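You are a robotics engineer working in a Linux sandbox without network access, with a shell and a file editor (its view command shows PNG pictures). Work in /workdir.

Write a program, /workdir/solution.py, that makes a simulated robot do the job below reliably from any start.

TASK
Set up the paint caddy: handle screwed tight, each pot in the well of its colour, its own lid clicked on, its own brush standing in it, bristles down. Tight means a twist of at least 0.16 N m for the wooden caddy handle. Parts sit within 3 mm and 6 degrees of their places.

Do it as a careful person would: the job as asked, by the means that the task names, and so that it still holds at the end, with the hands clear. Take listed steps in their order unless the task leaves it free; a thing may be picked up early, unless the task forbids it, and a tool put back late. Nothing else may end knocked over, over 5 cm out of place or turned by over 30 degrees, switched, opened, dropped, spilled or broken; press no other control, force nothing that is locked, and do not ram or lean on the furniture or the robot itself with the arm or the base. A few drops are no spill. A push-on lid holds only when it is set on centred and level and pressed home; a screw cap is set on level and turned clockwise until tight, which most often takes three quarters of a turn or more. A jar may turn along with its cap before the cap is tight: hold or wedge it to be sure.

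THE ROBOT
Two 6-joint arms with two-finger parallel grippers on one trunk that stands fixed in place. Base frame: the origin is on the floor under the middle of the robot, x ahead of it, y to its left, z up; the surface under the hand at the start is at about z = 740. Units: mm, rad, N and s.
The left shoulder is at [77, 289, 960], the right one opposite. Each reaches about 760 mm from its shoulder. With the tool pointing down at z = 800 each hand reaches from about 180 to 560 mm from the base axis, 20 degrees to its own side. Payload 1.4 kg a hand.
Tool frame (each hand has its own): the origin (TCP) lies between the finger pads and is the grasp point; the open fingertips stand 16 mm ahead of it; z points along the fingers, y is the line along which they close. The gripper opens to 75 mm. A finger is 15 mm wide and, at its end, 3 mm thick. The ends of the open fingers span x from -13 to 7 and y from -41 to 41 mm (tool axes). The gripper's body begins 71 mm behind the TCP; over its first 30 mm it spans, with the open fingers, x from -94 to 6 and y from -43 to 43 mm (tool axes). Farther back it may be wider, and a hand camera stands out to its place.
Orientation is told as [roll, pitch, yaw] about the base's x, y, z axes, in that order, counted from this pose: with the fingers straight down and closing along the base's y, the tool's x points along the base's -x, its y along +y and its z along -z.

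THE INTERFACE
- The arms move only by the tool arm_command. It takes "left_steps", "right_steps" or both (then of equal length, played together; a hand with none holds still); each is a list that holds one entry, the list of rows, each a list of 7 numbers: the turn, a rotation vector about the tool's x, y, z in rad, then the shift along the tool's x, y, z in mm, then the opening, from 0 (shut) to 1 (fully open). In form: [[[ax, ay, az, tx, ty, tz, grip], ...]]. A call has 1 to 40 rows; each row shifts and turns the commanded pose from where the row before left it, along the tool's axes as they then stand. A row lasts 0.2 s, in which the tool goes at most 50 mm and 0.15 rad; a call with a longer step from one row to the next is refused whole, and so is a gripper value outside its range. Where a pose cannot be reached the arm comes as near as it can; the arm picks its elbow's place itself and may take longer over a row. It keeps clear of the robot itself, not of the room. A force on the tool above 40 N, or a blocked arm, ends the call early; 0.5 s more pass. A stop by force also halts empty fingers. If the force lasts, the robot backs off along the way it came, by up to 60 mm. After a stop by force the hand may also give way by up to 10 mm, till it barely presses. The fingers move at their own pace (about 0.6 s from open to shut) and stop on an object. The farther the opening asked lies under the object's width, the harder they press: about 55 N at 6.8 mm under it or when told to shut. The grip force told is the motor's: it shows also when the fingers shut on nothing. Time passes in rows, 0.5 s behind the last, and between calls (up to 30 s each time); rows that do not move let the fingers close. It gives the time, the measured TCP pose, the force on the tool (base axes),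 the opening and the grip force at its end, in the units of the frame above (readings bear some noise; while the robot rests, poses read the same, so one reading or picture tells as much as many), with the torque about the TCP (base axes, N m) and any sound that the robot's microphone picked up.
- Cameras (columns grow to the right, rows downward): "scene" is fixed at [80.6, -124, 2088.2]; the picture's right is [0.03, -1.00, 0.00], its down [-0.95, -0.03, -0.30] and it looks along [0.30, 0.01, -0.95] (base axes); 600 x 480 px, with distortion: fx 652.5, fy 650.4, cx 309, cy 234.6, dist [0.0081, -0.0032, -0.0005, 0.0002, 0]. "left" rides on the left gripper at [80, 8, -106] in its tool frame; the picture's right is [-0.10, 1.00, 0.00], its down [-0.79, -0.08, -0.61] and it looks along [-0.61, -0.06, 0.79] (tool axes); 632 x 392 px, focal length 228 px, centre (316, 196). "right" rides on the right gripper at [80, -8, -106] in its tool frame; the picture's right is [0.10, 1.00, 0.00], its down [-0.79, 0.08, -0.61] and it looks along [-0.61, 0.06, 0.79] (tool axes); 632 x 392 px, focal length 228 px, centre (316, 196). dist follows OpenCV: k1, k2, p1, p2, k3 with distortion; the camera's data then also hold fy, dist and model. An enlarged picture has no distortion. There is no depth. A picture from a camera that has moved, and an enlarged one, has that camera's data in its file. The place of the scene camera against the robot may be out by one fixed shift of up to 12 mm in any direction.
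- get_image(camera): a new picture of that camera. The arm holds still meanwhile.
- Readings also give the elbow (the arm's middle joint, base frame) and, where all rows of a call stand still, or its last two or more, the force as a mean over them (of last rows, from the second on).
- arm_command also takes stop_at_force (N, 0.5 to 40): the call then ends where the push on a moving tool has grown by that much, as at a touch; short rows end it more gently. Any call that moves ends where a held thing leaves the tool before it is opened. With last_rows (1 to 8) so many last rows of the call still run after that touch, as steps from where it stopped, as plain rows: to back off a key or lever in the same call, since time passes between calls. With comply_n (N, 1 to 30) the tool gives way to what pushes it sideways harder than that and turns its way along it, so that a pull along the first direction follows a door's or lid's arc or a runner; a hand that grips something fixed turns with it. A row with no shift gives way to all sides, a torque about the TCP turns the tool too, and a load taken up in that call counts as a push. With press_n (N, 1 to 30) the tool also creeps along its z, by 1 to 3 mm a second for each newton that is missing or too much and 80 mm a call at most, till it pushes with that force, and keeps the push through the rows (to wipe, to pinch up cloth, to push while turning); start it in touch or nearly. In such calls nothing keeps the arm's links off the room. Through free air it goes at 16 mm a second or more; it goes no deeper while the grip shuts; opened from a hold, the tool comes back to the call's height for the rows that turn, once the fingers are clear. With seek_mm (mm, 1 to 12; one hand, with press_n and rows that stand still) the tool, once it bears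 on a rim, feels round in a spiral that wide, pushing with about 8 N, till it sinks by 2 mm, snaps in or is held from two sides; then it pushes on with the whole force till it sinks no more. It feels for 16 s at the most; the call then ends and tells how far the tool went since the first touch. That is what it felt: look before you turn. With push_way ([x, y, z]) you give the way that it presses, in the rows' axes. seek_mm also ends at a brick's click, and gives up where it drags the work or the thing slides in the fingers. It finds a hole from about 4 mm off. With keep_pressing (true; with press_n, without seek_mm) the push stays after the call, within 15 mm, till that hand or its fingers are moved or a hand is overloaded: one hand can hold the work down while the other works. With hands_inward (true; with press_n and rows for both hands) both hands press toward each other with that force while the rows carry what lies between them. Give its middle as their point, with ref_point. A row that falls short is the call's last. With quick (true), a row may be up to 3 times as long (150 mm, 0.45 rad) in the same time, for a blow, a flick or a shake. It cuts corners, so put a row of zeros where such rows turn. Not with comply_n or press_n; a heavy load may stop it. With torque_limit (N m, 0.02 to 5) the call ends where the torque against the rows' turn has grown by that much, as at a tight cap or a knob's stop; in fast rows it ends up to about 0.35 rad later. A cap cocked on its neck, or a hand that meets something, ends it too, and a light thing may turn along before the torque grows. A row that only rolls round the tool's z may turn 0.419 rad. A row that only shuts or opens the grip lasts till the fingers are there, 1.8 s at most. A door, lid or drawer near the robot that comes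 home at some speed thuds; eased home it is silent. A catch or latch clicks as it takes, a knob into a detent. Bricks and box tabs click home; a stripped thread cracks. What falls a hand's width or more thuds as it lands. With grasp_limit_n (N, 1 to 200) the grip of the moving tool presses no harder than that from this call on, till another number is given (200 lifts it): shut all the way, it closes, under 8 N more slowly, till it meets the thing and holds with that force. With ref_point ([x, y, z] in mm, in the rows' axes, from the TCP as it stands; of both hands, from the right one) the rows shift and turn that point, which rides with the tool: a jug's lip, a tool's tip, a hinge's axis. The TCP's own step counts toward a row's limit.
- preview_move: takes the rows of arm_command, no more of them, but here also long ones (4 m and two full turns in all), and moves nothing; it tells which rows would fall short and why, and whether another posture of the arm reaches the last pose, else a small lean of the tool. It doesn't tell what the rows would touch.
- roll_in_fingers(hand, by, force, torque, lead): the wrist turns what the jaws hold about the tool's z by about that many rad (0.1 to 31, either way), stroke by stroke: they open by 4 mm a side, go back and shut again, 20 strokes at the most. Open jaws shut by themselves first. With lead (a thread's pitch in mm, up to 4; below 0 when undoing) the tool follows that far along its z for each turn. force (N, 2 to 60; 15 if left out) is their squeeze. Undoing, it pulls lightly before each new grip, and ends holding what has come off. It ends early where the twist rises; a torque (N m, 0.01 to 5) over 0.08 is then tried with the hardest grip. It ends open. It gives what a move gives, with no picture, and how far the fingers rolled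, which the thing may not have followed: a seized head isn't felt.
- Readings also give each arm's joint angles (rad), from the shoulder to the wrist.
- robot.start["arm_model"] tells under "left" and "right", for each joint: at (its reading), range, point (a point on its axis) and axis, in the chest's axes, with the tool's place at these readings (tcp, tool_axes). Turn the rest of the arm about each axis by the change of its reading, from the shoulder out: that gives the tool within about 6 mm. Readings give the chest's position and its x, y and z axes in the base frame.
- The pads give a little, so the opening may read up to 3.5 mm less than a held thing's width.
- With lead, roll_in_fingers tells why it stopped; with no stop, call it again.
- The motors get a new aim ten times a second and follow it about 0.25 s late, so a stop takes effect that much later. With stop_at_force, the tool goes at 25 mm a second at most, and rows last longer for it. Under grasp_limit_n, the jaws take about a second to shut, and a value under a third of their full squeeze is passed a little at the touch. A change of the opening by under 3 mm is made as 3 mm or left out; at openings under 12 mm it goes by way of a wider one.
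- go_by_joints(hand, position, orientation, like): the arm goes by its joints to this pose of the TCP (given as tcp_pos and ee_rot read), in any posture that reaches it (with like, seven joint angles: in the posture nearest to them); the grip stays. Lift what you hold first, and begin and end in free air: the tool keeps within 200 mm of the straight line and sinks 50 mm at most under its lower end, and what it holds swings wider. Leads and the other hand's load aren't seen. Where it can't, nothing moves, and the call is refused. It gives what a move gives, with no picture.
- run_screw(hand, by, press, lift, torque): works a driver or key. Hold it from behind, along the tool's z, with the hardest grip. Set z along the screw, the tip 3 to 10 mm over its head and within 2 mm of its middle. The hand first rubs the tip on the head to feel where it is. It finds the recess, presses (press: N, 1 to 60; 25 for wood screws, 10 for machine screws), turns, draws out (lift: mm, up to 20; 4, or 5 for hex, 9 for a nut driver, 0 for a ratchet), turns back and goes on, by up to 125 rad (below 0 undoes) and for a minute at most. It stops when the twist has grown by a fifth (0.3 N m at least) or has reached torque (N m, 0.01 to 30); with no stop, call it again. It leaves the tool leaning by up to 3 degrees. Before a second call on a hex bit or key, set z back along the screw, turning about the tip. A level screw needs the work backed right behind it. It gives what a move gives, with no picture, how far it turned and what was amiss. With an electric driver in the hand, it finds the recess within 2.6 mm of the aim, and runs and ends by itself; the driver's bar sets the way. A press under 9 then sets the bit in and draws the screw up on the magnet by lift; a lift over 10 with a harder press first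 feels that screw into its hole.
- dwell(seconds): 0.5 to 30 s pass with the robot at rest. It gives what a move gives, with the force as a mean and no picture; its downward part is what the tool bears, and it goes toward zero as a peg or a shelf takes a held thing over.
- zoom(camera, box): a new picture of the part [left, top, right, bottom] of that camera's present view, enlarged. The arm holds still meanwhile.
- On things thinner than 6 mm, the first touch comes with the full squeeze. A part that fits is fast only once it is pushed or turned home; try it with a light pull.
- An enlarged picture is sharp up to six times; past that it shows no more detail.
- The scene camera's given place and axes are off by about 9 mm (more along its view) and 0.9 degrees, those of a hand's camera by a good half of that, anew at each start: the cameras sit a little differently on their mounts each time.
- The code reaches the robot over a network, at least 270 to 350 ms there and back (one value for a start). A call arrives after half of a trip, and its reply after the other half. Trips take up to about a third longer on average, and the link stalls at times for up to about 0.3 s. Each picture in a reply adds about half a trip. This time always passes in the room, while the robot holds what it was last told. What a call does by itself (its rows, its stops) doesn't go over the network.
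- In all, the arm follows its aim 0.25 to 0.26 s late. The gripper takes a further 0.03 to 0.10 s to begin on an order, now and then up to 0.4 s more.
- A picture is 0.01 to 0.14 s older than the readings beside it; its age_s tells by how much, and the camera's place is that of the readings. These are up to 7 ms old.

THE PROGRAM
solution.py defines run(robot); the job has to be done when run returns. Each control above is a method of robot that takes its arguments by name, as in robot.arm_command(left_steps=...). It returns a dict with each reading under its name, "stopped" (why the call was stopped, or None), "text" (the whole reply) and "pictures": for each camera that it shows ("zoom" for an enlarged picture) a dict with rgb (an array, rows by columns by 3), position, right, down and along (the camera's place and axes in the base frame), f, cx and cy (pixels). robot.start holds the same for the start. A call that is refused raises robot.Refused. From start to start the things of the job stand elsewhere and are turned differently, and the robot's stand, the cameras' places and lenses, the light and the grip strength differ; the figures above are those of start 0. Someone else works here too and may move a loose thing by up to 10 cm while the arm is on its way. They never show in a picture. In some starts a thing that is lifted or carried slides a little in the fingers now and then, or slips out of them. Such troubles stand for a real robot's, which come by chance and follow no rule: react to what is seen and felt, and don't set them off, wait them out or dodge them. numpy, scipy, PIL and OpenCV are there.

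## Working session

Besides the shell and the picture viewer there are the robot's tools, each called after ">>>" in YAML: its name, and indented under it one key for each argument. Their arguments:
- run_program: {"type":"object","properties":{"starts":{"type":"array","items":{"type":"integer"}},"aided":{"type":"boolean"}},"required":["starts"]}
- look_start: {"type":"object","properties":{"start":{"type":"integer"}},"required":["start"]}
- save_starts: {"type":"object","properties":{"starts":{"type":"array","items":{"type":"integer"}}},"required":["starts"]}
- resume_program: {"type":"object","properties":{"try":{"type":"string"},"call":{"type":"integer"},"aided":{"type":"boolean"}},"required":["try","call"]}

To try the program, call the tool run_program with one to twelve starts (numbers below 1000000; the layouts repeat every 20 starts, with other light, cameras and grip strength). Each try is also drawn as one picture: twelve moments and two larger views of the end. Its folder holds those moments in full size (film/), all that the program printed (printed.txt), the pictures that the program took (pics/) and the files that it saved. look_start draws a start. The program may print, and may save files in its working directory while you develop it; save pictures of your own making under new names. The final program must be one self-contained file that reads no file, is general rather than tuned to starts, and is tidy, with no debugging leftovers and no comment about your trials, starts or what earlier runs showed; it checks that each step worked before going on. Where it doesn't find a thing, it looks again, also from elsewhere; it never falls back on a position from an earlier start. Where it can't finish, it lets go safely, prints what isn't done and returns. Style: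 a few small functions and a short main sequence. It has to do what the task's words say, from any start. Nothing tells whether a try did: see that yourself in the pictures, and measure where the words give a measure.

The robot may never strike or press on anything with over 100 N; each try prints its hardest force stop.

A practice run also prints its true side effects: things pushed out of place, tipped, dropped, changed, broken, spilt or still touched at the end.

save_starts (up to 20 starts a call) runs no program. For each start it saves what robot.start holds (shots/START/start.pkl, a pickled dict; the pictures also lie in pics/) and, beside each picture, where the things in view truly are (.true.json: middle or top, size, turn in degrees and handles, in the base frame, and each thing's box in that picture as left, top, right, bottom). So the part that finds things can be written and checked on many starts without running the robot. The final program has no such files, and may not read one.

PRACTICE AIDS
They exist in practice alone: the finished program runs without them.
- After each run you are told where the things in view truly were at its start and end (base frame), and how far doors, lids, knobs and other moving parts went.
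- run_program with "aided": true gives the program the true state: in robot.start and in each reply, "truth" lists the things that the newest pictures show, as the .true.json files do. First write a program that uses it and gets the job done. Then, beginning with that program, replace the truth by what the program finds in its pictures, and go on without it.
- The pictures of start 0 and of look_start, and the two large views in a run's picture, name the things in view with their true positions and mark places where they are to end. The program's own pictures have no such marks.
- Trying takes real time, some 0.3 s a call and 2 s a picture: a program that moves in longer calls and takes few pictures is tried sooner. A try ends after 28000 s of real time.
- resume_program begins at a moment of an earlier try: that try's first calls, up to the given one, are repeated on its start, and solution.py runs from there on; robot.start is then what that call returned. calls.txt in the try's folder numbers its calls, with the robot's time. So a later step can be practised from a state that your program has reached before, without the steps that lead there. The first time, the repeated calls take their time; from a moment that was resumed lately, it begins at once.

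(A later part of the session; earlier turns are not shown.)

```bash
cd /workdir; cat src/p6_moves.py src/p8_main.py
```

```text
# ---------------------------------------------------------------- planning

GRIPS = {"pot": [(48, 6, 13), (53, 6, 13), (53, 10, 6), (14, 6, 13)],    # height on the part, on the pad; room a side
         "lid": [(14, 6, 9.5), (14, 10, 9.5), (16, 11, 6), (7, 11, 6)],
         "brush": [(122, 6, 12), (132, 6, 12), (128, 11, 6), (120, 13.5, 6)],
         "handle": [(90, 6, 12), (50, 8, 9), (90, 11, 6), (50, 11, 5)]}
SQUEEZE = {"pot": 20, "lid": 30, "brush": 20, "handle": 45}
LIFT = {"pot": 45, "lid": 40, "brush": 60, "handle": 45}

# Heights of a part over its place: arriving, hovering, the stops on the way down, the most at which it is in.
Descent = namedtuple("Descent", "arrive hover stops most")
DESCENT = {"handle": Descent(35, 21, [10], 10), "pot": Descent(43, 29, [16, 1], 6),
           "lid": Descent(29, 15, [4], 5.5), "brush": Descent(103, 60, [30, 0], 4.5)}

RISES = (0, 0), (40, 40), (0, 80), (80, 0), (80, 80), (140, 60), (60, 140), (140, 140), (200, 200), (270, 270)
YAWS = np.radians([180, 135, 225, 90, 270, 0, 45, 315])
CRAMPED = 100                  # merit lost by a pose with next to no room, which is used only if there is no other way

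Grasp = namedtuple("Grasp", "pose width room cost")             # pose: of the tool in the part's frame
Move = namedtuple("Move", "part arm grasp take leave stop")     # take, leave: tool poses; stop: where on the table


def grasps(part):
    """The ways to hold a part, but for a turn about its axis."""
    found = []
    for rank, (height, depth, room) in enumerate(GRIPS[part.kind]):
        width = 2 * part.radius(height)
        balls = hand_balls("left", width + 5)
        tilts = np.arange(-180, 180, 7.5) if height < part.length / 2 - 1 else np.arange(-135, 136, 7.5)
        for tilt in np.radians(tilts):
            G = tool_pose(UP * height, 0, tilt) @ pose(p=[3, 0, -depth])
            if (part.depth(apply(G, balls[:, :3])) - balls[:, 3]).min() > 0.5:
                found.append(Grasp(G, width, room, 1.5 * rank + 5 * abs(tilt - 0.25)))
    if part.kind == "brush":                    # one that lies far off is reached with the fingers' corners alone
        for (height, square), slant in product(((50, 90), (130, -90)), np.arange(22.5, 60, 7.5)):
            G = tool_pose(UP * height, 0, np.radians(square + slant)) @ pose(p=[-3, 0, -12.5])
            found.append(Grasp(G, 2 * part.radius(height), 6, 20))
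    return found


def opening_for(part, at, width, room=4.5):
    """How far the fingers open to pass over a part at this pose and reach a grip of this width."""
    return min((2 * part.profile[:, 1].max() if abs(at[2, 2]) > 0.5 else width) + 2 * room, 75)


def headroom(world, part, at):
    """The rise that frees a part at this pose."""
    return max(LIFT[part.kind], (DESCENT[part.kind].arrive - 2) * (world.caddy.distance(at[:3, 3]) < 0))


def withdrawn(T, distance):
    """The tool drawn up by the steepest way on which open fingers pass what lies between them."""
    closing = T[..., :3, 1]
    return shifted(T, distance * unit(UP - closing * closing[..., 2:]))


def rate(world, arm, part, at, G, opening):
    """Of all turns of the tool pose G about the part at pose `at`, the best and its merit."""
    rise = headroom(world, part, at)
    T = at @ pose(about(2, np.radians(np.arange(0, 360, 6)))) @ G
    room = np.min([arm.room(stage) for stage in (T, withdrawn(T, rise), shifted(T, UP * rise))], 0)
    usable = (room > 0) & ((T @ arm.eye)[:, 2, 3] > TABLE + 20)
    if not usable.any():
        return -np.inf, None
    T, room = T[usable], room[usable]
    gap = np.full(len(T), np.inf)
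    for stage in [T, withdrawn(T, 0.4 * rise), withdrawn(T, rise)] + [shifted(T, UP * rise)] * (not upright(at)):
        clear = gap > -3
        if clear.any():
            gap[clear] = np.minimum(gap[clear], world.gap(arm, stage[clear], opening, [part]))
    merit = np.where(gap > -3, np.minimum(gap, 12) + 25 * np.minimum(room, 0.3), -np.inf)
    merit -= 0.5 * abs(arm.joints(T)[:, 5]) + 5 * abs(T[:, 2, 1]) + CRAMPED * ((gap < 1.5) | (room < 0.04))
    sights = np.linspace((T @ arm.eye)[:, :3, 3], T[:, :3, 3], 8, axis=1)[:, 1:-2]
    merit += 0.4 * np.clip(world.clearance(sights, 8, [part]), -15, 0)
    for end in world.dead_ends:
        merit -= 3 * (norm((T - end)[:, :3, 3], axis=1) < 110) * (norm((T - end)[:, :3, :3], axis=(1, 2)) < 0.7)
    return merit.max(), T[np.argmax(merit)] if merit.max() > -np.inf else None


def choices(world, part, at, end, among=None):
    """The usable holds at one end of a move ("taking" or "leaving"): {(arm, grasp number): (merit, tool pose)}."""
    options, found = grasps(part), {}
    for arm, k in among if among is not None else product(world.arms, range(len(options))):
        opening = opening_for(part, at, options[k].width, options[k].room if end == "taking" else 4.5)
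        merit, T = rate(world, arm, part, at, options[k].pose, opening)
        if merit > (-np.inf if world.bold else -CRAMPED / 2):
            found[arm, k] = merit - 0.6 * options[k].cost, T
    return found


def best_move(part, takes, leaves, stop):
    """The best move by a grasp that serves at both ends, or None."""
    both = {key: (takes[key][0], leaves[key][0]) for key in takes if key in leaves}
    if not both:
        return None
    key = max(both, key=lambda key: min(both[key]) + 0.3 * sum(both[key]))
    return Move(part, key[0], grasps(part)[key[1]], takes[key][1], leaves[key][1], stop)


def overhang(arm, T):
    """How far the fingers reach out from the wrist, which limits how hard they can press down."""
    return norm((T[:3, 3] - frames(arm.side, arm.joints(T))[1][3])[:2])


def last_holds(world, part):
    """The holds with which a part can be put in its place."""
    if part is world.handle:
        runs = {(arm, k): (stroke(world, arm, grasp.pose), grasp.cost)
                for arm, (k, grasp) in product(world.arms, enumerate(grasps(part))) if grasp.width > 30}
        holds = {key: (min(len(run), 20) - 2 * cost, run[0]) for key, (run, cost) in runs.items() if len(run)}
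        return dict(sorted(holds.items(), key=lambda item: -item[1][0])[:20 if world.bold else 1])
    holds = choices(world, part, world.caddy.place(part), "leaving")
    if part.kind != "lid" or not holds or world.bold:
        return holds
    spans = {key: overhang(key[0], T) for key, (_, T) in holds.items()}
    return {key: holds[key] for key in holds if spans[key] < max(110, min(spans.values()) + 10)}


def upright_stops(world, part, leaves):
    """The stops from which a pot or lid can go to its place. A fallen one may be let go a little tipped."""
    for spot in free_spots(world, part) if part.kind != "brush" else []:
        if choices(world, part, pose(p=spot), "taking", leaves):
            yield pose(p=spot)
            for yaw in YAWS if part.kind in HOLLOW and not upright(part.pose) else []:
                yield pose(about(2, yaw) @ about(1, 0.3), spot + UP * 0.3 * part.radius(0))


def next_move(world, part, direct):
    """The next move toward the part's place: straight there, or by a new stop on the table, upright or lying."""
    takes, leaves = choices(world, part, part.pose, "taking"), last_holds(world, part)
    if not takes or not leaves:
        return None
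    if direct and (upright(part.pose) or part.kind not in HOLLOW) and best_move(part, takes, leaves, None):
        return best_move(part, takes, leaves, None)

    def new(stop):
        return not any(norm((stop - old)[:3, 3]) < 25 and stop[:3, 2] @ old[:3, 2] > 0.9 for old in part.stops[-4:])

    onward = {} if part.kind in HOLLOW else dict(leaves)
    for stop in islice(filter(new, upright_stops(world, part, leaves)), 18):
        sets = choices(world, part, stop, "leaving")
        if best_move(part, takes, sets, stop):
            return best_move(part, takes, sets, stop)
        onward.update(sets)
    if upright(part.pose) and part.kind != "brush" or not onward:
        return None
    for stop in filter(new, (lying(part, spot, yaw) for spot, yaw in product(free_spots(world, part), YAWS))):
        move = best_move(part, takes, choices(world, part, stop, "leaving", takes), stop)
        if move and len(choices(world, part, stop, "taking", onward)) > (not world.bold):
            return move
    return None


def stranded(world, part):
    """Whether a part would be hard to take once those before it are in place."""
    with world.supposing({other: world.caddy.place(other) for other in world.parts[:world.parts.index(part)]}):
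        return len(choices(world, part, part.pose, "taking")) < 2


def clearing_move(world, part, kinds):
    """A move of something of these kinds that stands in this part's way, or None."""
    fixed = [part] + [thing for lid, pot in zip(world.lids, world.pots) if lid in world.seated for thing in (lid, pot)]
    fixed += [brush for brush in world.brushes if brush in world.seated]
    movable = [other for other in world.things() if other.kind in kinds and other not in fixed]
    ends = np.array([part.pose[:3, 3], world.caddy.place(part)[:3, 3]])
    movable = sorted(movable, key=lambda other: other.distance(ends).min())[:4]
    for group in [[other] for other in movable] + [movable]:
        with world.supposing({other: None for other in group}):
            helps = next_move(world, part, True)
        for other in group if helps else []:
            move = next_move(world, other, False)
            if move:
                return move
    return None


def plan(world, part, direct):
    """The move to make for this part: its own or a clearing one, with good room if that can be had."""
    for world.bold, kinds in ((False, HOLLOW), (True, (*HOLLOW, "brush"))):
        move = part.pose is not None and (next_move(world, part, direct) or clearing_move(world, part, kinds))
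        if move:
            return move
    world.postpone(part)
    raise Trouble(f"the {part.name} is " + ("not to be seen" if part.pose is None else "out of reach"))


def tightness(world, arm, path):
    """By how much a path in joint angles lacks room at its worst. Near its ends it needs less."""
    tools = arm.at(path)
    gap = world.gap(arm, tools, max(arm.opening, arm.width), [arm.load])
    if arm.load:
        points = apply(tools, arm.load.hull(arm.held))
        gap = np.minimum(gap, np.minimum(world.clearance(points, 0, [arm.load]), points[..., 2].min(-1) - TABLE))
    away = [norm(tools[:, :3, 3] - tools[k, :3, 3], axis=1) for k in (0, -1)]
    slope = 0.1 if world.surveyed else 0.6
    need = np.minimum(gap[0] - 2 + slope * away[0], gap[-1] - 2 + slope * away[1]).clip(max=18)
    return (need - gap).max()


def raised(arm, T, height):
    """Joint angles for a pose this high over T, drawn in toward the shoulder."""
    inward = unit((arm.shoulder - T[:3, 3]) * [1, 1, 0]) * max(height - 40, 0) * 0.4
    return np.clip(arm.joints(shifted(T, UP * height + inward)), LOW + 0.03, HIGH - 0.03)


def travel(world, arm, T):
    """Take the hand and its load to T by the lowest way that is clear."""
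    arm.anchor()
    start, end, ways = arm.q + arm.slack, arm.joints(T), []
    for first, second in RISES:
        stops = [start, raised(arm, arm.tool, first), raised(arm, T, second), end]
        path = np.vstack([start] + [np.linspace(a, b, int(abs(b - a).max() / 0.05) + 2)[1:]
                                    for a, b in zip(stops, stops[1:]) if abs(b - a).max() > 0.003])
        ways.append((tightness(world, arm, path), path))
        if ways[-1][0] <= 0:
            break
    tight, path = min(ways, key=lambda way: way[0])
    if tight > 0: print('tight way', arm.side, round(tight, 1))  # DEV
    if tight > 15 and world.surveyed:
        raise Trouble("no clear way")
    world.active = arm
    arm.follow(np.vstack([path[1:3], path[4:-3:2], path[-2:]]))


def carrying(tool, held, goal):
    """The tool pose nearest to this one that puts a held part at goal."""
    axis = (tool @ held)[:3, 2]
    turn = unit(np.cross(axis, goal[:3, 2])) * np.arccos(np.clip(axis @ goal[:3, 2], -1, 1))
    T = pose(rot(turn)) @ tool
    return shifted(T, goal[:3, 3] - (T @ held)[:3, 3])


def free_spots(world, part):
    """Places on the table with room around them, those that both arms reach well first."""
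    table = cv2.convexHull(np.float32(world.spots)[:, :2].copy())
    places = np.array([(x, y, TABLE + 10) for y, x in product(range(-400, 401, 20), range(290, 560, 20))
                       if cv2.pointPolygonTest(table, (x, y), True) > -25])
    room = np.min([thing.distance(places) for thing in world.things(part)], 0)
    merit = 3 * np.minimum(room, 95) - 0.5 * norm(places[:, :2] - [340, 0.4 * world.caddy.pose[1, 3]], axis=1)
    spots = []
    for k in np.argsort(-merit):
        if room[k] > 45 and all(norm(places[k, :2] - spot[:2]) > 50 for spot in spots):
            spots.append(places[k] - 10 * UP)
    return spots[:8]


def stroke(world, arm, G):
    """The longest clockwise run of tool poses around the seated handle, 5 degrees apart, for a hold G."""
    T = pose(about(2, np.radians(np.arange(350, -350, -5))), world.caddy.place(world.handle)[:3, 3]) @ G
    free = np.minimum(arm.room(T), arm.room(shifted(T, UP * 45))) > 0.07
    if free.any():
        free[free] = world.gap(arm, T[free], 60, [world.handle]) > 8
    run = max(np.split(np.arange(len(T)), np.flatnonzero(np.diff(free)) + 1), key=lambda run: free[run].sum())
    spare = max(len(run) - 21, 0) // 2
    return T[run[spare:len(run) - spare]] if free[run].sum() > 5 else []


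# ---------------------------------------------------------------- the job

def bring_forward(world):
    """Set down in the open the pots and lids that would get hemmed in."""
    world.bold = False
    for part in world.todo()[1:]:
        if part.kind in HOLLOW and part.pose is not None and stranded(world, part):
            move = next_move(world, part, False)
            if move:
                carry_out(world, move)


def assemble(world):
    """Put every part in its place, in order. A later part that lies on the caddy is taken off first."""
    handle, blocked = world.handle, None
    if handle not in world.seated and world.caddy.bears(handle) and upright(handle.pose):
        if norm((handle.pose - world.caddy.place(handle))[:3, 3]) < 12:
            screw_on(world)
    for _ in range(30):
        todo = world.todo()
        if todo:
            part = blocked or next(filter(world.caddy.bears, todo[1:]), todo[0])
            move = plan(world, part, part is todo[0])
            carry_out(world, move)
            blocked = None if move.part is part else part


def work(world):
    """Look, assemble and look again, until a look finds everything in place or nothing is gained."""
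    best, fruitless = 0, 0
    while fruitless < 10:
        try:
            back_off(world)
            survey(world)
            if world.todo():
                bring_forward(world)
                assemble(world)
            elif world.leaning:
                for brush in world.leaning:
                    straighten(world, brush)
            else:
                return
        except (Trouble, world.active.robot.Refused) as trouble:
            print("Setback:", trouble)
            world.dead_ends.append(world.active.tool)
            _print("Setback:", str(trouble)[:70]); keep(world)  # DEV
        fruitless = 0 if len(world.seated) > best else fruitless + 1
        best = max(best, len(world.seated))


def run(robot):
    robot = Spy(robot)  # DEV
    world = World([Arm(robot, side) for side in SIDES])
    try:
        calibrate(world)
        work(world)
        back_off(world)
        park(world, world.active)
    except (Trouble, robot.Refused) as trouble:
        print("Giving up:", trouble)
    todo = [part.name for part in [*world.todo(), *world.leaning]]
    print("Not done: " + ", ".join(todo) if todo else "The caddy is set up.")
    _print("Not done:", todo)  # DEV
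```

```bash
cd /workdir; cat src/p7_steps.py
```

```text
# ---------------------------------------------------------------- handling

# Where to aim, in mm away from the camera and to its left: for each kind, and on top of that at each new descent.
LEAD = {"handle": (0.9, -0.3), "pot": (0.3, 0), "lid": (-0.3, 0), "brush": (0, 0)}
SEARCH = np.array([(0, 0)] * 3 + [(1.3, 0), (-1.3, 0), (0, 1.3), (0, -1.3)] * 2 + [(2.6, 0), (-2.6, 0)])


def around(thing, margin):
    return np.vstack([thing.hull() + margin * way for way in np.r_[np.eye(3), -np.eye(3)]])


def sight(world, arm, part):
    """Measure where a resting part is. Returns the view."""
    view = look(arm, around(part, 14))
    fit = Fit(part, [view], part.pose, play(part, part.pose, 6), 10, world.things())
    shot(view, 'see %s: %d %.2f' % (part.name, fit.count, fit.share), [fit], [(part, fit.pose)])  # DEV
    print('see', part.name, fit.count, round(fit.share, 2), difference(part.pose, fit.pose)[:3], apply(fit.pose, [0, 0, part.length / 2]), tru(part))  # DEV
    if not fit.good(20, 0.6):
        raise Trouble(f"the {part.name} is not where it was")
    part.pose = fit.pose
    return view


def sight_load(world, arm, view):
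    """Measure how the part sits in the fingers: as it was gripped, unless it has slid. Tells if it is there."""
    part, guess, spread = arm.load, view.tool @ arm.gripped, np.array([1.5, 1.5, 1.5, 0.02, 0.02, 0])
    fit = Fit(part, [view], guess, spread, 5, world.things())
    if not fit.good(25, 0.8) or norm(difference(guess, fit.pose)[:5] / spread[:5]) > 3:
        slid = max((Fit(part, [view], guess, wide * spread, 4 * wide, world.things()) for wide in (3, 6)),
                   key=lambda fit: fit.count)
        print('  slid?', fit.count, round(fit.share, 2), difference(guess, fit.pose)[:5] / spread[:5], slid.count, round(slid.share, 2))  # DEV
        if slid.good(1.15 * fit.count + 3, 0.65):
            fit, arm.gripped = slid, inv(view.tool) @ slid.pose
    d = difference(guess, fit.pose)  # DEV
    shot(view, 'held %s: %d %.2f' % (part.name, fit.count, fit.share), [fit], [(part, fit.pose)])  # DEV
    print('held', part.name, fit.count, round(fit.share, 2), d[:3], np.degrees(d[3:5]), apply(fit.pose, [0, 0, part.length / 2]), round(np.degrees(np.arccos(fit.pose[2, 2])), 1), tru(part))  # DEV
    if fit.good(15, 0.45):
        part.pose, arm.held = fit.pose, inv(view.tool) @ fit.pose
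    return fit.good(15, 0.45) or fit.visible < 20


def sight_caddy_again(world, views):
    caddy = world.caddy
    fit = Fit(caddy, views, levelled(caddy.pose), [4, 4, 1, 0.004, 0.004, 0.03], 8, world.things())
    shot(views[0], 'caddy: %d %.2f' % (fit.count, fit.share), [fit], [(caddy, fit.pose)])  # DEV
    print('caddy', fit.count, round(fit.share, 2), difference(caddy.pose, fit.pose)[:3], fit.pose[:3, 3], ypr(fit.pose), tru(caddy))  # DEV
    if fit.good(40, 0.5):
        world.set_caddy(fit.pose)
    elif fit.visible > 60:
        raise Trouble("the caddy is not where it was")


def measure(world, arm):
    """Look at the load and at its place together. Returns the place."""
    part = arm.load
    seat = world.caddy.place(part)
    entry = apply(seat, ellipse(0, 0, 36, 36, 8)[0] + UP * (DESCENT[part.kind].arrive - 36))
    views = [look(arm), look(arm, np.vstack([around(part, 8), entry]))]
    if not sight_load(world, arm, views[1]):
        raise Trouble(f"the {part.name} is not seen in the fingers")
    sight_caddy_again(world, views)
    seat = world.caddy.place(part)
    if part.kind in ("lid", "brush"):
        under = world.under(part)
        loose = 1 if part.kind == "lid" else 2.5
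        fit = Fit(under, views[1:], under.pose, [loose, loose, 0.5, 0.01, 0.01, 0], 3 + loose, world.things())
        shot(views[1], 'under: %d %.2f' % (fit.count, fit.share), [fit], [(under, fit.pose)])  # DEV
        print('under', under.kind, fit.count, round(fit.share, 2), apply(fit.pose, UP * under.length) - apply(under.pose, UP * under.length), apply(fit.pose, UP * under.length), tru(under))  # DEV
        if fit.good(20, 0.6):
            seat = shifted(seat, apply(fit.pose - under.pose, UP * under.length) * [1, 1, 0])
    return seat


def grasp(world, move):
    """Look at a part from close by and grip it. Returns the tool's pose."""
    part, arm, lift = move.part, move.arm, LIFT[move.part.kind]
    grip = inv(part.pose) @ move.take
    for other in world.arms:
        if other is not arm:
            park(world, other)
    arm.opening = wide = opening_for(part, part.pose, move.grasp.width, move.grasp.room)
    travel(world, arm, withdrawn(move.take, lift))
    sight(world, arm, part)
    arm.line(withdrawn(part.pose @ grip, 0.75 * lift), 5)
    sight(world, arm, part)
    T = part.pose @ grip
    if arm.room(T) < -0.04 or world.gap(arm, shifted(T, UP * (move.take - T)[2, 3]), arm.opening, [part]) < -5:
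        raise Trouble(f"no room to take the {part.name}")
    arm.line(withdrawn(T, 12), 6)
    for within in (3, 4, 6):
        arm.line(T, 3)
        print('at', arm.tool[:3, 3] - T[:3, 3], arm.force)  # DEV
        if norm(arm.tool[:3, 3] - T[:3, 3]) < within:
            break
    else:
        raise Trouble(f"the fingers did not get around the {part.name}")
    held = inv(arm.tool) @ part.pose
    arm.grip(0, grasp_limit_n=SQUEEZE[part.kind])
    print('width', arm.width)  # DEV
    if not -5 < arm.width - move.grasp.width < 3:
        arm.grip(wide)
        raise Trouble(f"the fingers missed the {part.name}")
    arm.held = arm.gripped = shifted(held, [0, (inv(T) @ part.pose - held)[1, 3], 0])
    return T


def take(world, move):
    """Grip a part, lift it and see how it is held."""
    part, arm, T = move.part, move.arm, grasp(world, move)
    arm.load, part.home = part, part.pose
    arm.line(shifted(T, UP * headroom(world, part, part.pose)), 8)
    sight_load(world, arm, look(arm, around(part, 12)))


def let_go(arm, part):
    """Stop pushing, open the fingers and rise."""
    arm.load = None
    arm.press(arm.tool, 0)
    arm.grip(opening_for(part, part.pose, arm.width, 5.5))
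    arm.line(withdrawn(arm.tool, LIFT[part.kind]), 6)


def set_down(world, arm, stop, T):
    part = arm.load
    travel(world, arm, shifted(T, UP * LIFT[part.kind]))
    sight_load(world, arm, look(arm, around(part, 12)))
    T = carrying(arm.tool, arm.held, stop)
    arm.line(shifted(T, UP * 8), 5)
    arm.line(shifted(T, -UP), 2)
    arm.press(T, 2)
    print('set', arm.tool[:3, 3] - T[:3, 3], arm.force)  # DEV
    let_go(arm, part)
    standing = part.kind in HOLLOW and upright(stop)
    rest = pose(p=UP * TABLE) if standing else stop
    part.pose = grounded(part, part.pose, rest)
    view = sight(world, arm, part)
    part.pose = grounded(part, part.pose, rest)
    if standing and not upright(part.home) and not right_way_round(part, part.pose, [view], []):
        part.pose = flipped(part, part.pose)


def aim_at(world, arm):
    """The tool's pose with its load in place, measured from where it is."""
    T = carrying(arm.tool, arm.held, measure(world, arm))
    if arm.room(T) < -0.04 or world.gap(arm, T, arm.width + 6, [arm.load]) < -4:
        raise Trouble(f"the {arm.load.name} sits askew in the fingers")
    return T


def lower(arm, T, above, stops, most):
    """Lower the tool toward T by stages, then push while it sinks. Tells if it is at most this high over T."""
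    for start, stop in zip([above] + stops, stops):
        arm.follow(arm.joints(between(shifted(T, UP * start), shifted(T, UP * stop), 3)))
        print('down', stop, arm.tool[:3, 3] - T[:3, 3], arm.force)  # DEV
        if arm.tool[2, 3] - T[2, 3] > stop + 5:
            break
    for push in (3, 4, 5, 5):
        before = arm.tool[2, 3]
        arm.press(T, push)
        print('press' if push == 3 else 'more', arm.tool[:3, 3] - T[:3, 3], arm.force)  # DEV
        if arm.tool[2, 3] - T[2, 3] < most:
            return True
        if push > 3 and before - arm.tool[2, 3] < 1.5:
            break
    return False


def click(arm, T):
    """Press the lid home, ever harder. Tells if it was heard to snap, now or before."""
    lid = arm.load
    arm.grip(0, grasp_limit_n=200)
    with suppress(Trouble):
        for push in (10, 16, 20, 24, 28):
            if "snap" not in arm.heard:
                arm.press(T, push)
                print('click', push, arm.tool[:3, 3] - T[:3, 3], arm.force, arm.heard)  # DEV
    lid.snapped |= "snap" in arm.heard
    if not lid.snapped and not arm.load:
        raise Trouble(f"the {lid.name} slipped from the fingers")
    return lid.snapped


def threaded(world, arm):
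    """Whether the lowered handle is seen on its stud, not beside it."""
    sight_load(world, arm, look(arm, around(arm.load, 12)))
    return norm((arm.load.pose - world.caddy.place(arm.load))[:2, 3]) < 5


def insert(world, arm, T):
    """Lower the load into its place, trying anew where it lands on a rim."""
    part, strays, arm.heard = arm.load, [], ""
    arrive, above, stops, most = DESCENT[part.kind]
    travel(world, arm, shifted(T, UP * arrive))
    T = aim_at(world, arm)
    ahead = unit((T[:3, 3] - (T @ arm.eye)[:3, 3]) * [1, 1, 0])
    for lead in (SEARCH + LEAD[part.kind]) @ [ahead, np.cross(UP, ahead)]:
        offset = lead - np.sum(strays, 0) / (len(strays) + 1)
        top, hover = (shifted(T, offset + UP * height) for height in (above + 9, above))
        if arm.drift >= 1000:
            arm.line(top, 5)
            arm.anchor()
        arm.follow(arm.joints(np.concatenate([between(arm.tool, top, 5), between(top, hover, 3)])))
        strays.append((arm.tool - hover)[:3, 3] * [1, 1, 0])
        print('   stray', strays[-1], offset)  # DEV
        T = aim_at(world, arm)
        aim = shifted(T, lead - np.sum(strays, 0) / (len(strays) + 1))
        if (lower(arm, aim, above, stops, most) and (part.kind != "lid" or click(arm, aim))
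                and (part.kind != "handle" or threaded(world, arm))):
            return T
    raise Trouble(f"the {part.name} does not go in")


def turn_once(arm, arc, running):
    """One stroke, in a grip light enough to slip. While the twist is up, it goes on in small firm nudges.

    running collects the twists of free turning. Tells if the handle got tight.
    """
    done, firm = 0, False
    twists = []  # DEV
    while done < len(arc) - 1:
        piece = arc[done + 1:done + 2] if firm else arc[done + 1:done + 7]
        arm.follow(arm.joints(piece[::-2][::-1]), 9 if firm else 5)
        done, rise = done + len(piece), arm.twist - np.median(running)
        twists.append(arm.twist * (-1 if firm else 1))  # DEV
        if firm and rise > 0.28:
            print('nudge', np.round(np.array(twists) * 100), arm.twist)  # DEV
            return True
        if firm != (rise > 0.12):
            firm = not firm
            arm.grip(0, grasp_limit_n=40 if firm else 20)
        running += [arm.twist] * (not firm)
    print('stroke', np.round(np.array(twists) * 100), arm.tool[:3, 3] - arc[-1][:3, 3], arm.force, arm.width)  # DEV
    return False


def screw(world, arm, T, steps):
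    """Turn the handle clockwise from T, stroke by stroke, until it is tight."""
    handle, held, running = world.handle, arm.held, [0.08]
    arm.load = None
    for count in range(int(450 / steps) + 2):
        seat = world.caddy.place(handle)
        T, axis = carrying(T, held, shifted(seat, UP * 3)), pose(p=seat[:3, 3])
        arc = axis @ pose(about(2, np.radians(-2.5 * np.arange(2 * steps - 3)))) @ inv(axis) @ T
        if count:
            arm.settle(T)
        arm.grip(0, grasp_limit_n=20)
        if not 30 < arm.width < 39:
            raise Trouble("the fingers missed the handle")
        if turn_once(arm, arc, running):
            return draw_near(world, arm)
        arm.press(arc[-1], 0)
        arm.grip(56)
        arm.follow(arm.joints(np.concatenate([arc[::-4], [T]])))
        handle.pose = shifted(seat, UP * 2)
        held = shifted(held, [-3, 0, 7] - apply(held, UP * GRIPS["handle"][0][0]))       # in case it had slid
        sight_caddy_again(world, [look(arm)])
        print('   ', tru(handle))  # DEV
    raise Trouble("the handle does not get tight")


def draw_near(world, arm):
    """Pull a far caddy a little nearer by its tight handle, so that its lids can be reached and pressed."""
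    caddy, T = world.caddy, arm.tool
    way = max((min(((hand.shoulder - caddy.place(pot)[:3, 3]) * [1, 1, 0] for hand in world.arms), key=norm)
               for pot in world.pots), key=norm)
    others = np.vstack([thing.hull() for thing in world.things() if thing not in (caddy, world.handle)])
    for pull in np.outer((40, 30, 20), unit(way)) if norm(way) > 605 else []:
        goal = shifted(T, pull)
        if (caddy.distance(others - pull).min() > 3 and arm.room(goal) > 0.04
                and world.gap(arm, goal, 60, [caddy, world.handle]) > 3):
            arm.press(T, 0)
            arm.line(shifted(goal, UP * 3), 2)
            print('drawn', pull, (arm.tool - T)[:3, 3], arm.force)  # DEV
            world.set_caddy(shifted(caddy.pose, (arm.tool - T)[:3, 3] * [1, 1, 0]))
            return


def leave(world, arm, part):
    """Let go of a part, and make sure by sight that it sits in its place."""
    world.seat(part)
    let_go(arm, part)
    views = [look(arm), look(arm, around(part, 14))]
    sight_caddy_again(world, views)
    seat = world.caddy.place(part)
    fit = Fit(part, views[1:], seat, [2, 2, 3, 0.04, 0.04, 0], 6, world.things())
    shot(views[1], 'check %s: %d %.2f' % (part.name, fit.count, fit.share), [fit], [(part, fit.pose)])  # DEV
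    d = difference(seat, fit.pose); print('CHECK', part.name, fit.count, round(fit.share, 2), d[:3], np.degrees(d[3:5]), tru(part))  # DEV
    if not fit.good(15, 0.5):
        raise Trouble(f"the {part.name} is not in its place")


def deliver(world, arm):
    """Put the load in its place and make it fast."""
    part = arm.load
    if part is world.handle:
        run = stroke(world, arm, inv(arm.held))
        T = run[0] if len(run) else None
    else:
        _, T = rate(world, arm, part, world.caddy.place(part), inv(arm.held), arm.width + 9)
    if T is None:
        raise Trouble(f"no room to place the {part.name}")
    T = insert(world, arm, T)
    if part is world.handle:
        screw(world, arm, T, len(run))
    leave(world, arm, part)


def screw_on(world):
    """Tighten a handle that already stands on its thread."""
    holds = last_holds(world, world.handle)
    if not holds:
        raise Trouble("there is no room to turn the handle")
    arm, k = next(iter(holds))
    hold = grasps(world.handle)[k]
    run = stroke(world, arm, hold.pose)
    screw(world, arm, grasp(world, Move(world.handle, arm, hold, run[0], None, None)), len(run))
    leave(world, arm, world.handle)


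def straighten(world, brush):
    """Stand a leaning brush upright by turning it about the point where it passes through its lid."""
    keep(world)  # DEV
    print('===== straighten', brush.name)  # DEV
    brush.pose, world.bold = world.leaning[brush], True
    brush.straightened += 1
    move = best_move(brush, choices(world, brush, brush.pose, "taking"), last_holds(world, brush), None)
    if not move:
        raise Trouble(f"there is no room to straighten the {brush.name}")
    arm = move.arm
    grasp(world, move)
    goal = pose(p=[*apply(brush.pose, UP * 50)[:2], world.caddy.place(brush)[2, 3]])
    T = carrying(arm.tool, arm.held, goal)
    arm.line(shifted(T, UP * 4), 2)
    lower(arm, T, 4, [0], DESCENT["brush"].most)
    leave(world, arm, brush)


def carry_out(world, move):
    keep(world)  # DEV
    print('=====', move.part.name, move.arm.side, 'tilt', np.degrees(np.arccos(-move.take[2, 2])).round(), 'stop', move.stop if move.stop is None else move.stop[:3, 3], 'BOLD' * world.bold)  # DEV
    if move.part in world.seated:
        world.seated.remove(move.part)
    take(world, move)
    if move.stop is None:
        deliver(world, move.arm)
    else:
        move.part.stops.append(move.stop)
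        set_down(world, move.arm, move.stop, move.leave)


def put_down(world, arm):
    """Free the hand by setting its load down as it is held: where it came from, upright, lying or at least low."""
    part, options = arm.load, []
    stops = [(part.home, 40)] * bool(world.caddy.distance(part.home[:3, 3]) > 10)
    for spot in free_spots(world, part):
        stops += [(pose(p=spot), 40)] * (part.kind != "brush")
        stops += [(lying(part, spot, yaw), 20) for yaw in YAWS]
        stops += [(shifted(part.pose, spot - part.hull()[np.argmin(part.hull()[:, 2])]), 0)]
    for stop, bonus in stops:
        merit, T = rate(world, arm, part, stop, inv(arm.held), opening_for(part, stop, arm.width))
        options.append((merit + bonus, stop, T))
    merit, stop, T = max(options, key=lambda option: option[0], default=(0, None, None))
    if T is None:
        raise Trouble(f"there is nowhere to put the {part.name} down")
    set_down(world, arm, stop, T)


def back_off(world):
    """After a setback, get the hand that was at work empty and clear."""
    arm = world.active
    if arm.load:
        arm.line(shifted(arm.tool, UP * (20 + 60 * (arm.load.kind == "brush"))), 5)
        put_down(world, arm)
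    elif arm.tool[2, 3] < 940:
        arm.grip(max(arm.opening, arm.width + 11))
        arm.line(withdrawn(arm.tool, 45), 6)
```

View /workdir/runs/053_start182/film.png

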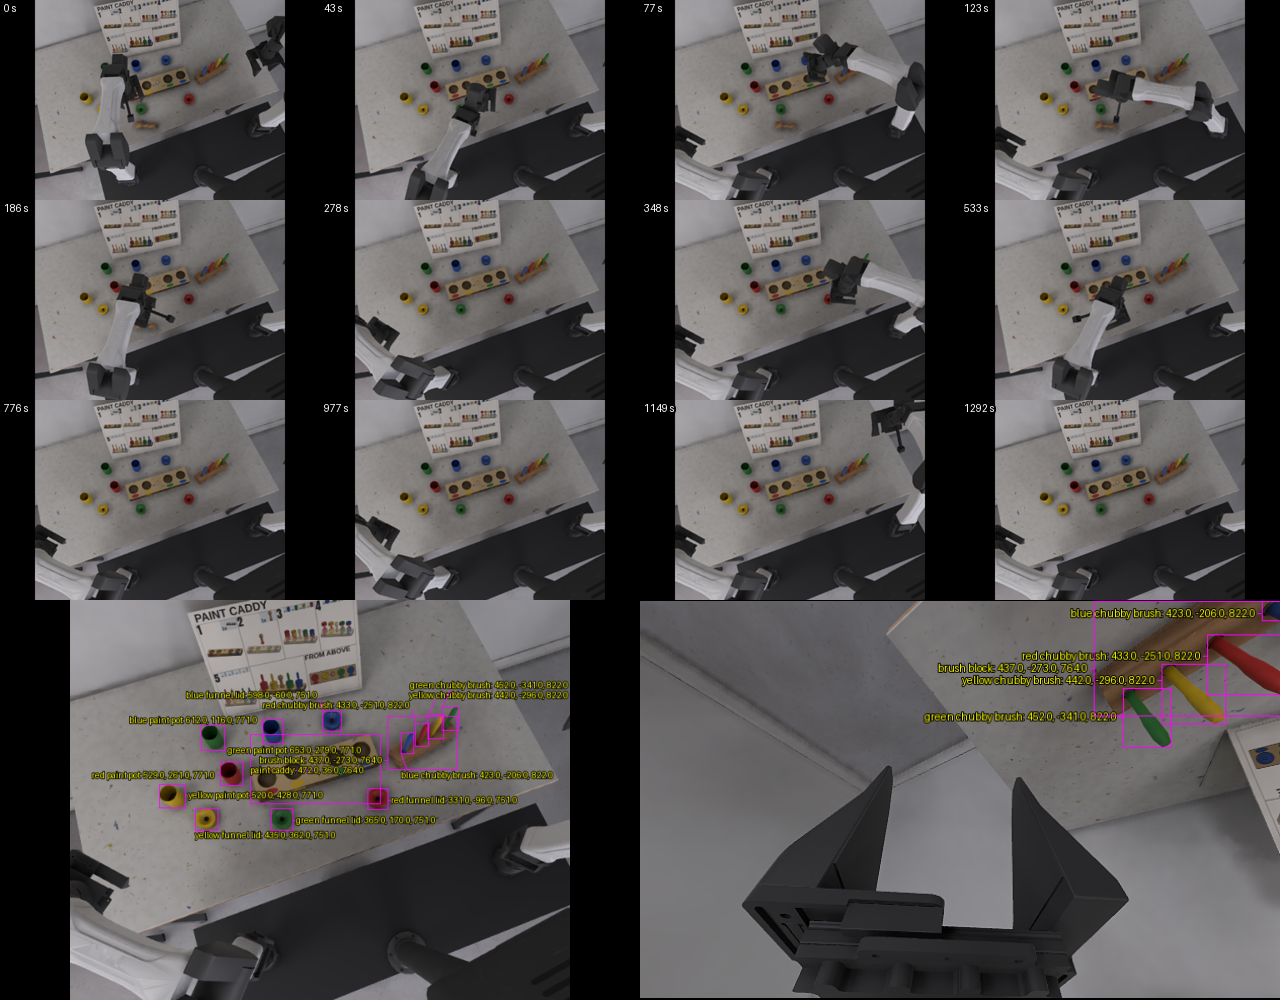

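```bash
cd /workdir; cat src/p5_survey.py src/p4_world.py
```

```text
# ---------------------------------------------------------------- finding things

CELL = 4.0
LEVELS = TABLE + np.array([7, 17, 37, 55, 90, 135])
LEAN = {"lid": -0.12}          # a lid on edge leans toward its top


def grid(xs, ys, zs=LEVELS):
    """Points by level, row and column."""
    return np.stack(np.meshgrid(zs, ys, xs, indexing="ij")[::-1], -1, dtype=np.float32)


GRID = grid(np.arange(40, 930, CELL), np.arange(-860, 860, CELL))


def lying(part, middle, yaw, lean=None):
    lean = LEAN.get(part.kind, 0) if lean is None else lean
    R = about(2, yaw) @ about(1, lean - np.pi / 2)
    return pose(R, [*middle[:2], TABLE + part.profile[:, 1].max()]) @ pose(p=-UP * part.length / 2)


def upright(T):
    return T[2, 2] > 0.9


def grounded(thing, T, guess):
    """The pose nearest to T in which the thing rests as it does in the guess."""
    if thing.kind == "block":
        return shifted(levelled(T), UP * (Block.HEIGHT - Caddy.HEIGHT))
    middle = apply(T, UP * thing.length / 2)
    if abs(guess[2, 2]) > 0.9:
        return pose(guess[:3, :3], [*middle[:2], guess[2, 3]])
    return lying(thing, middle, np.arctan2(-T[1, 2], -T[0, 2]), np.clip(T[2, 2], -0.13, 0.13))


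def rests(thing, fallen):
    """The poses in which a thing may rest over the origin of the table."""
    yaws = np.radians(np.arange(0, 360, 12))
    if thing.kind == "block":
        return pose(about(2, yaws / 2), UP * (TABLE + thing.HEIGHT))
    standing = [pose(p=UP * (TABLE + 8 * (thing.kind == "brush")))]
    return standing + [lying(thing, (0, 0), yaw, 0) for yaw in yaws if fallen or thing.kind == "handle"]


def play(thing, T, across):
    """How far a resting thing may be off along and about its own axes."""
    if abs(T[2, 2]) > 0.995:
        return np.array([across, across, 1, 0.01, 0.01, 0.1 * isinstance(thing, Box)])
    level = 1 - abs(T[2, :3])
    return np.r_[1 + across * level, 0.15 - (0.07 if thing.kind == "lid" else 0.12) * level[:2], 0]


def evidence(views, tint, known, points):
    """How much each point of a grid looks like this tint, in the views that show it."""
    total, weight = np.zeros((2, *points.shape[:3]), np.float32)
    for k, level in enumerate(points):
        hulls = [thing.hull() for thing in known if thing.tint == tint or thing.hull()[:, 2].max() > level[0, 0, 2]]
        for view in views:
            u, squares = view.pixels(level), (level - view.T[:3, 3]) ** 2 @ np.ones(3)
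            seen = sample(view.free * ~view.cover(hulls, 1), u) * 400 ** 2 / squares
            total[k] += seen * sample(view.map(tint), u)
            weight[k] += seen
    return total / (weight + 0.2)


def best_views(views, points):
    """The views that show most of these points, and largest."""
    merits = [sample(view.free, view.pixels(points)[None]).mean() * view.scale(points[0]) for view in views]
    return [views[k] for k in np.argsort(merits)[::-1][:5]]


def flipped(part, T):
    return T @ pose(about(0, np.pi), UP * (part.length + part.profile[0, 0]))


def right_way_round(part, T, views, others):
    """Whether the dark, hollow end of a pot or lid is where this pose has it. A lid on edge leans away from it."""
    ring, vote = ellipse(0, 0, 1, 1, 24)[0], -3 * T[2, 2] * (part.kind == "lid" and abs(T[2, 2]) < 0.5)
    for view, end in product(views, (-1, 1)):
        points = apply(T, np.vstack([ring * r + UP * part.length * (end > 0) for r in (12, 16, 20)]))
        facing, u = end * T[:3, 2] @ unit(view.T[:3, 3] - points[0]), view.pixels(points)[None]
        if facing > 0.25 and (sample(view.free, u)[0] * unhidden(points, view.T[:3, 3], others)).mean() > 0.8:
            bright = np.uint8((view.rgb * (view.white.min() / view.white)).max(2))
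            body = view.cover([part.hull(T)]) & (view.map(part.tint) > 50) | view.cover([points])
            shade = 255 * np.median(sample(bright, u)) / max(np.percentile(bright[body], 85), 1)
            daylight = (0.2 if part.kind == "pot" else 0.08) * end * T[2, 2]
            vote -= HOLLOW[part.kind] * facing * end * (shade - 0.54 - daylight)
    print('  round', part.name, round(vote, 2))  # DEV
    return vote >= 0


def resting_fits(thing, views, known, fallen):
    """Fits of a thing at the places on the table where it best fills the evidence of its tint."""
    volume, half = evidence(views, thing.tint, known, GRID) ** 2, 28
    near = grid(*[np.arange(-half, half + 1) * CELL] * 2)
    scores = []
    for T in rests(thing, fallen):
        depth = thing.painted(apply(inv(T), near))
        inside, around = depth < -1, (depth > 4) & (depth < 22)
        stencil = np.float32(inside / inside.sum() - around / around.sum())
        scores.append(sum(cv2.matchTemplate(*pair, cv2.TM_CCORR) for pair in zip(volume, stencil)))
    scores, fits = np.array(scores), []
    for _ in range(5):
        k, j, i = np.unravel_index(np.argmax(scores), scores.shape)
        if scores[k, j, i] < 0.12 or any(fit.good(100, 0.85) for fit in fits):
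            break
        T = shifted(rests(thing, fallen)[k], GRID[0, j + half, i + half] * [1, 1, 0])
        for guess in [T] if upright(T) else [T, flipped(thing, T)]:
            fits.append(Fit(thing, best_views(views, thing.hull(T)), guess, play(thing, guess, 8), 10, known))
            fits[-1].pose = grounded(thing, fits[-1].pose, guess)
            fits[-1].score = scores[k, j, i]  # DEV
        scores[:, max(j - 6, 0):j + 7, max(i - 6, 0):i + 7] = 0
    if not any(f.good(30, 0.8) for f in fits): print('locate', thing.name, [(round(float(f.score), 2), f.count, round(float(f.share), 2)) for f in fits])  # DEV
    return fits


def perched_fits(part, views, known):
    """Fits of a part that may lie on something or lean against it, from the shape of its evidence."""
    points = grid(np.arange(150, 850, 5.0), np.arange(-600, 650, 5.0), TABLE + np.arange(3, 160, 6))
    blobs, _ = label(evidence(views, part.tint, known, points) > 0.55)
    sizes, fits = np.bincount(blobs.ravel())[1:], []
    for blob in [points[blobs == k + 1] for k in np.argsort(-sizes)[:4] if sizes[k] > 15]:
        a, b, c = np.linalg.eigh(np.cov(blob.T))[1].T
        axes = [UP, a, b, c, a + b, a - b, b + c, b - c, a + c, a - c] if part.kind in HOLLOW else [c, -c]
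        for axis in unit(np.array(axes)):
            if any(fit.good(100, 0.9) for fit in fits):
                break
            R = about(2, np.arctan2(axis[1], axis[0])) @ about(1, np.arccos(axis[2]))
            T = pose(R, blob.mean(0) - axis * (part.length + part.profile[0, 0]) / 2)
            near = best_views(views, part.hull(T))
            T = Fit(part, near, T, [15, 15, 15, 0.3, 0.3, 0], 14, known).pose
            fits.append(Fit(part, near, T, [4, 4, 4, 0.1, 0.1, 0], 6, known))
            fits[-1].weight *= 0.8
        print('perched', part.name, len(blob), blob.mean(0), [(f.count, round(float(f.share), 2)) for f in fits[-6:]])  # DEV
    return fits


def park(world, arm):
    if norm(arm.tool[:3, 3] - parking(arm)[:3, 3]) > 20:
        travel(world, arm, parking(arm))


def sweep(world):
    """Views of the whole table, from other places each time."""
    views, rng = [], np.random.default_rng(world.sweeps)
    for arm in sorted(world.arms, key=lambda arm: arm is not world.active):
        park(world, arm)
    for arm in world.arms:
        arm.opening = 75.0
        for T in fan(arm):
            other = pose(about(2, rng.uniform(-0.3, 0.3)) @ T[:3, :3], T[:3, 3] + [0, rng.uniform(-40, 40), 0])
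            travel(world, arm, other if world.sweeps and arm.room(other) > 0.05 else T)
            views.append(look(arm))
        park(world, arm)
    world.sweeps += 1
    return views


def locate_caddy(world, views):
    """Find the caddy at its last place, or else by searching the views."""
    caddy, last = world.caddy, levelled(world.caddy.pose)
    for view in [None, *sorted(views, key=lambda view: abs(view.T[1, 3] - last[1, 3]))]:
        world.set_caddy(levelled(spot_caddy(world, view, True).pose) if view else last)
        fit = Fit(caddy, views, caddy.pose, play(caddy, caddy.pose, 8), 10, world.seated)
        if fit.good(150, 0.62):
            return world.set_caddy(fit.pose)
    world.set_caddy(last)
    raise Trouble("the caddy is not to be seen")


def fit_in_place(world, part, views, others):
    """The fit of a part at its place in the caddy, where a brush may lean."""
    seat, loose = world.caddy.place(part), 3 if part.kind == "brush" else 1
    spread = [2 * loose, 2 * loose, 4, 0.04 * loose, 0.04 * loose, 0]
    return Fit(part, best_views(views, part.hull(seat)), seat, spread, 2 + 4 * loose, others)


def find(world, thing, views, known, thorough):
    """Give a thing the pose that fits best, also a fallen or perched one if thorough. Tells if that is sure."""
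    fits = resting_fits(thing, views, known, thorough)
    if thing is not world.block and not any(fit.good(30, 0.8) for fit in fits):
        fits += [fit for fit in [fit_in_place(world, thing, views, known)] if fit.good(40, 0.7)]
        fits += perched_fits(thing, views, known) if thorough else []
    fit = max((fit for fit in fits if fit.good(30, 0.6)), key=lambda fit: fit.weight * fit.share, default=None)
    thing.pose = fit and fit.pose
    if fit and thing.kind in HOLLOW and not right_way_round(thing, fit.pose, views, known):
        thing.pose = flipped(thing, fit.pose)
    if fit: print('  found', thing.name, apply(thing.pose, UP * getattr(thing, 'length', 0) / 2), round(thing.pose[2, 2], 2), tru(thing), fit.count, round(fit.share, 2), 'thorough' * thorough)  # DEV
    return fit and fit.good(30, 0.8)


def review(world, views):
    """Strike off the parts that have left their places. Note the brushes that are in theirs, and if they lean."""
    world.leaning = {}
    for part in world.parts:
        if part not in world.seated and (part.kind != "brush" or world.under(part) not in world.seated):
            continue
        seat, fit = world.caddy.place(part), fit_in_place(world, part, views, [world.caddy, *world.seated])
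        off = difference(seat, fit.pose)
        print('  seated', part.name, fit.count, round(fit.share, 2), off[:3], round(np.degrees(norm(off[3:5])), 1), tru(part))  # DEV
        if part in world.seated and fit.visible > 40 and fit.share < 0.4:
            world.seated.remove(part)
        elif part.kind == "brush" and fit.good(60, 0.7):
            world.seat(part)
            if off[2] > 5 or np.degrees(norm(off[3:5])) > min(3 + part.straightened, 5.5):
                world.leaning[part] = fit.pose


def survey(world):
    """Look over the table and find everything."""
    world.surveyed = False
    views = sweep(world)
    pickle.dump([dump(v) for v in views], open('views%03d.pkl' % SPY[0].n, 'wb')); keep(world)  # DEV
    locate_caddy(world, views)
    review(world, views)
    unsure = [thing for thing in (world.block, *world.brushes, *world.pots, *world.lids, world.handle)
              if thing not in world.seated]
    for thing in unsure:
        thing.pose = None
    for thorough in (False, False, True, True):
        unsure = [thing for thing in unsure if not find(world, thing, views, world.things(thing), thorough)]
    world.spots += [thing.hull().mean(0)[:2] for thing in world.things()]
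    world.spots += list(apply(world.caddy.pose, list(product((-150, -50, 50, 150), (-40, 40), [0])))[:, :2])
    world.surveyed = True


# ---------------------------------------------------------------- keeping clear

# Along a finger: z, the x of its far edge, its thickness.
FINGER = [(16.5, -7, 3), (0, -20, 7), (-20, -38, 14), (-35, -55, 21), (-52, -93, 30), (-68, -94, 30)]


def hand_hulls(opening):
    """The hand as convex sets of points in the tool frame."""
    finger = np.array([[x, opening / 2 + y, z] for z, far, thick in FINGER for x in (7.5, far) for y in (0, thick)])
    body = np.array([[x, y, z] for x in (-94, 8) for y in (-45, 45) for z in (-66, -170)])
    return [finger[k:k + 8] * [1, sign, 1] for k in range(0, 20, 4) for sign in (1, -1)] + [body]


def hand_balls(side, opening):
    """The hand as balls (x, y, z, radius) in the tool frame."""
    balls = []
    for z in np.arange(16.5, -69, -8.5):
        far, thick = (np.interp(-z, [-row[0] for row in FINGER], [row[k] for row in FINGER]) for k in (1, 2))
        balls += [[x, sign * (opening / 2 + y), z, 1] for x in np.linspace(7, far, int((7 - far) / 18) + 2)
                  for y in (0, thick) for sign in (1, -1)]
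    balls += [[x, y, -80, 14] for x in np.linspace(-84, -2, 6) for y in np.linspace(-35, 35, 5)]
    balls += [[-44, 0, z, 34] for z in (-110, -140, -170)] + [[x, 0, -117, 10] for x in range(0, 80, 15)]
    return np.array(balls + [[89, 9 * SIDES[side], -118, 25]])


def arm_balls(arm, q):
    """Middles and radii of balls that cover the wrist and the forearm."""
    _, points, axes = frames(arm.side, q)
    elbow, joint, wrist = (points[..., k, :] for k in (2, 3, 4))
    out = axes[..., 4, :] * SIDES[arm.side]
    return np.stack([wrist + out * 40, wrist + out * 80, joint, (2 * joint + elbow) / 3], -2), [42, 42, 50, 45]


class World:
    """What is known of the table."""

    def __init__(self, arms):
        self.arms = arms
        self.caddy, self.block = Caddy(), Block()
        self.handle = Part("handle", "brown")
        self.pots, self.lids, self.brushes = ([Part(kind, c) for c in COLOURS] for kind in ("pot", "lid", "brush"))
        self.parts = [self.handle, *self.pots, *self.lids, *self.brushes]
        self.spots = []            # where things have stood: table is under them, the leaflet behind them
        self.seated = []           # the parts that are in their places
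        self.leaning = {}          # the brushes that lean in their places, with their poses
        self.dead_ends = []        # the tool poses at which a step failed
        self.bold = False          # whether cramped poses will do
        self.surveyed, self.sweeps = False, 0
        self.active = arms[0]      # the arm that moved last

    def set_caddy(self, T):
        self.caddy.pose = T
        for part in self.seated:
            part.pose = self.caddy.place(part)

    def seat(self, part):
        self.seated += [part] * (part not in self.seated)
        part.pose = self.caddy.place(part)

    @contextmanager
    def supposing(self, poses):
        """Put things elsewhere, or away, for a while."""
        real = {thing: thing.pose for thing in poses}
        for thing in poses:
            thing.pose = poses[thing]
        yield
        for thing in poses:
            thing.pose = real[thing]

    def under(self, part):
        """The pot of a lid, or the lid of a brush."""
        return (self.pots if part.kind == "lid" else self.lids)[COLOURS.index(part.tint)]

    def postpone(self, part):
        """Let the others of its kind go first."""
        kinds = [other.kind for other in self.parts]
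        self.parts.sort(key=lambda other: (kinds.index(other.kind), other is part))

    def todo(self):
        return [part for part in self.parts if part not in self.seated]

    def things(self, but=None):
        return [thing for thing in (self.caddy, self.block, *self.parts) if thing.pose is not None and thing is not but]

    def clearance(self, points, radii, skip=()):
        """The least gap that each set of balls leaves to the things around."""
        gaps = [box_distance(np.eye(4), [-200, -450, 0], [170, 450, 895], points)]
        if self.surveyed:
            ys, spots = np.arange(-900, 900, 20), np.array(self.spots)
            back = (spots[:, 0] + 50 - np.maximum(abs(ys[:, None] - spots[:, 1]) - 40, 0)).max(1)
            back = np.interp(points[..., 1], ys, np.maximum(back, 590))
            gaps.append(back + 0.36 * (points[..., 2] - TABLE) - points[..., 0])
        else:
            gaps.append(points[..., 2] - 895)
        low, high = points.reshape(-1, 3).min(0), points.reshape(-1, 3).max(0)
        for thing in self.things():
            if thing not in skip:
                middle = thing.pose[:3, 3]
                if norm(middle - np.clip(middle, low, high)) < (240 if thing is self.caddy else 170):
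                    gaps.append(thing.distance(points))
        return (np.min(gaps, 0) - radii).min(-1)

    def gap(self, arm, T, opening, skip=()):
        """The least gap around the arm at each of these tool poses; that to the table counts fourfold."""
        balls = hand_balls(arm.side, opening)
        middles, radii = arm_balls(arm, arm.joints(T))
        points, radii = np.concatenate([apply(T, balls[:, :3]), middles], -2), np.r_[balls[:, 3], radii]
        return np.minimum(4 * ((points[..., 2] - radii).min(-1) - TABLE), self.clearance(points, radii, skip))
```

```bash
cd /workdir; sed -n 70,100p runs/053_start182/calls.txt; cat > /tmp/m.py <<'E'
import cv2,sys,numpy as np
d='/workdir/runs/053_start182/pics/'
ims=[]
for n in sys.argv[1:]:
    im=cv2.imread(d+n+'.png'); im=cv2.resize(im,(632,392)); cv2.putText(im,n,(5,20),0,0.7,(0,255,255),2); ims.append(im)
while len(ims)%2: ims.append(ims[0]*0)
cv2.imwrite('/workdir/dev/v.png',np.vstack([np.hstack(ims[i:i+2]) for i in range(0,len(ims),2)]))
E
python3 /tmp/m.py 071_left 076_left 079_left 081_left 083_left 086_left
```

```text
70 175.9 s get_image
71 179.7 s arm_command
72 180.0 s get_image
73 186.1 s arm_command
74 186.4 s get_image
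75 187.7 s go_by_joints
76 192.3 s arm_command
77 193.3 s go_by_joints
78 197.6 s arm_command
79 197.9 s get_image
80 202.2 s arm_command
81 202.5 s get_image
82 205.1 s arm_command
83 205.4 s get_image
84 208.4 s arm_command
85 208.7 s get_image
86 211.4 s arm_command
87 211.7 s get_image
88 214.5 s arm_command
89 214.9 s get_image
90 217.3 s arm_command
91 217.6 s get_image
92 220.1 s arm_command
93 220.4 s get_image
94 224.0 s arm_command
95 224.4 s get_image
96 230.4 s arm_command
97 230.8 s get_image
98 235.6 s arm_command
99 263.8 s arm_command
100 264.1 s zoom
```

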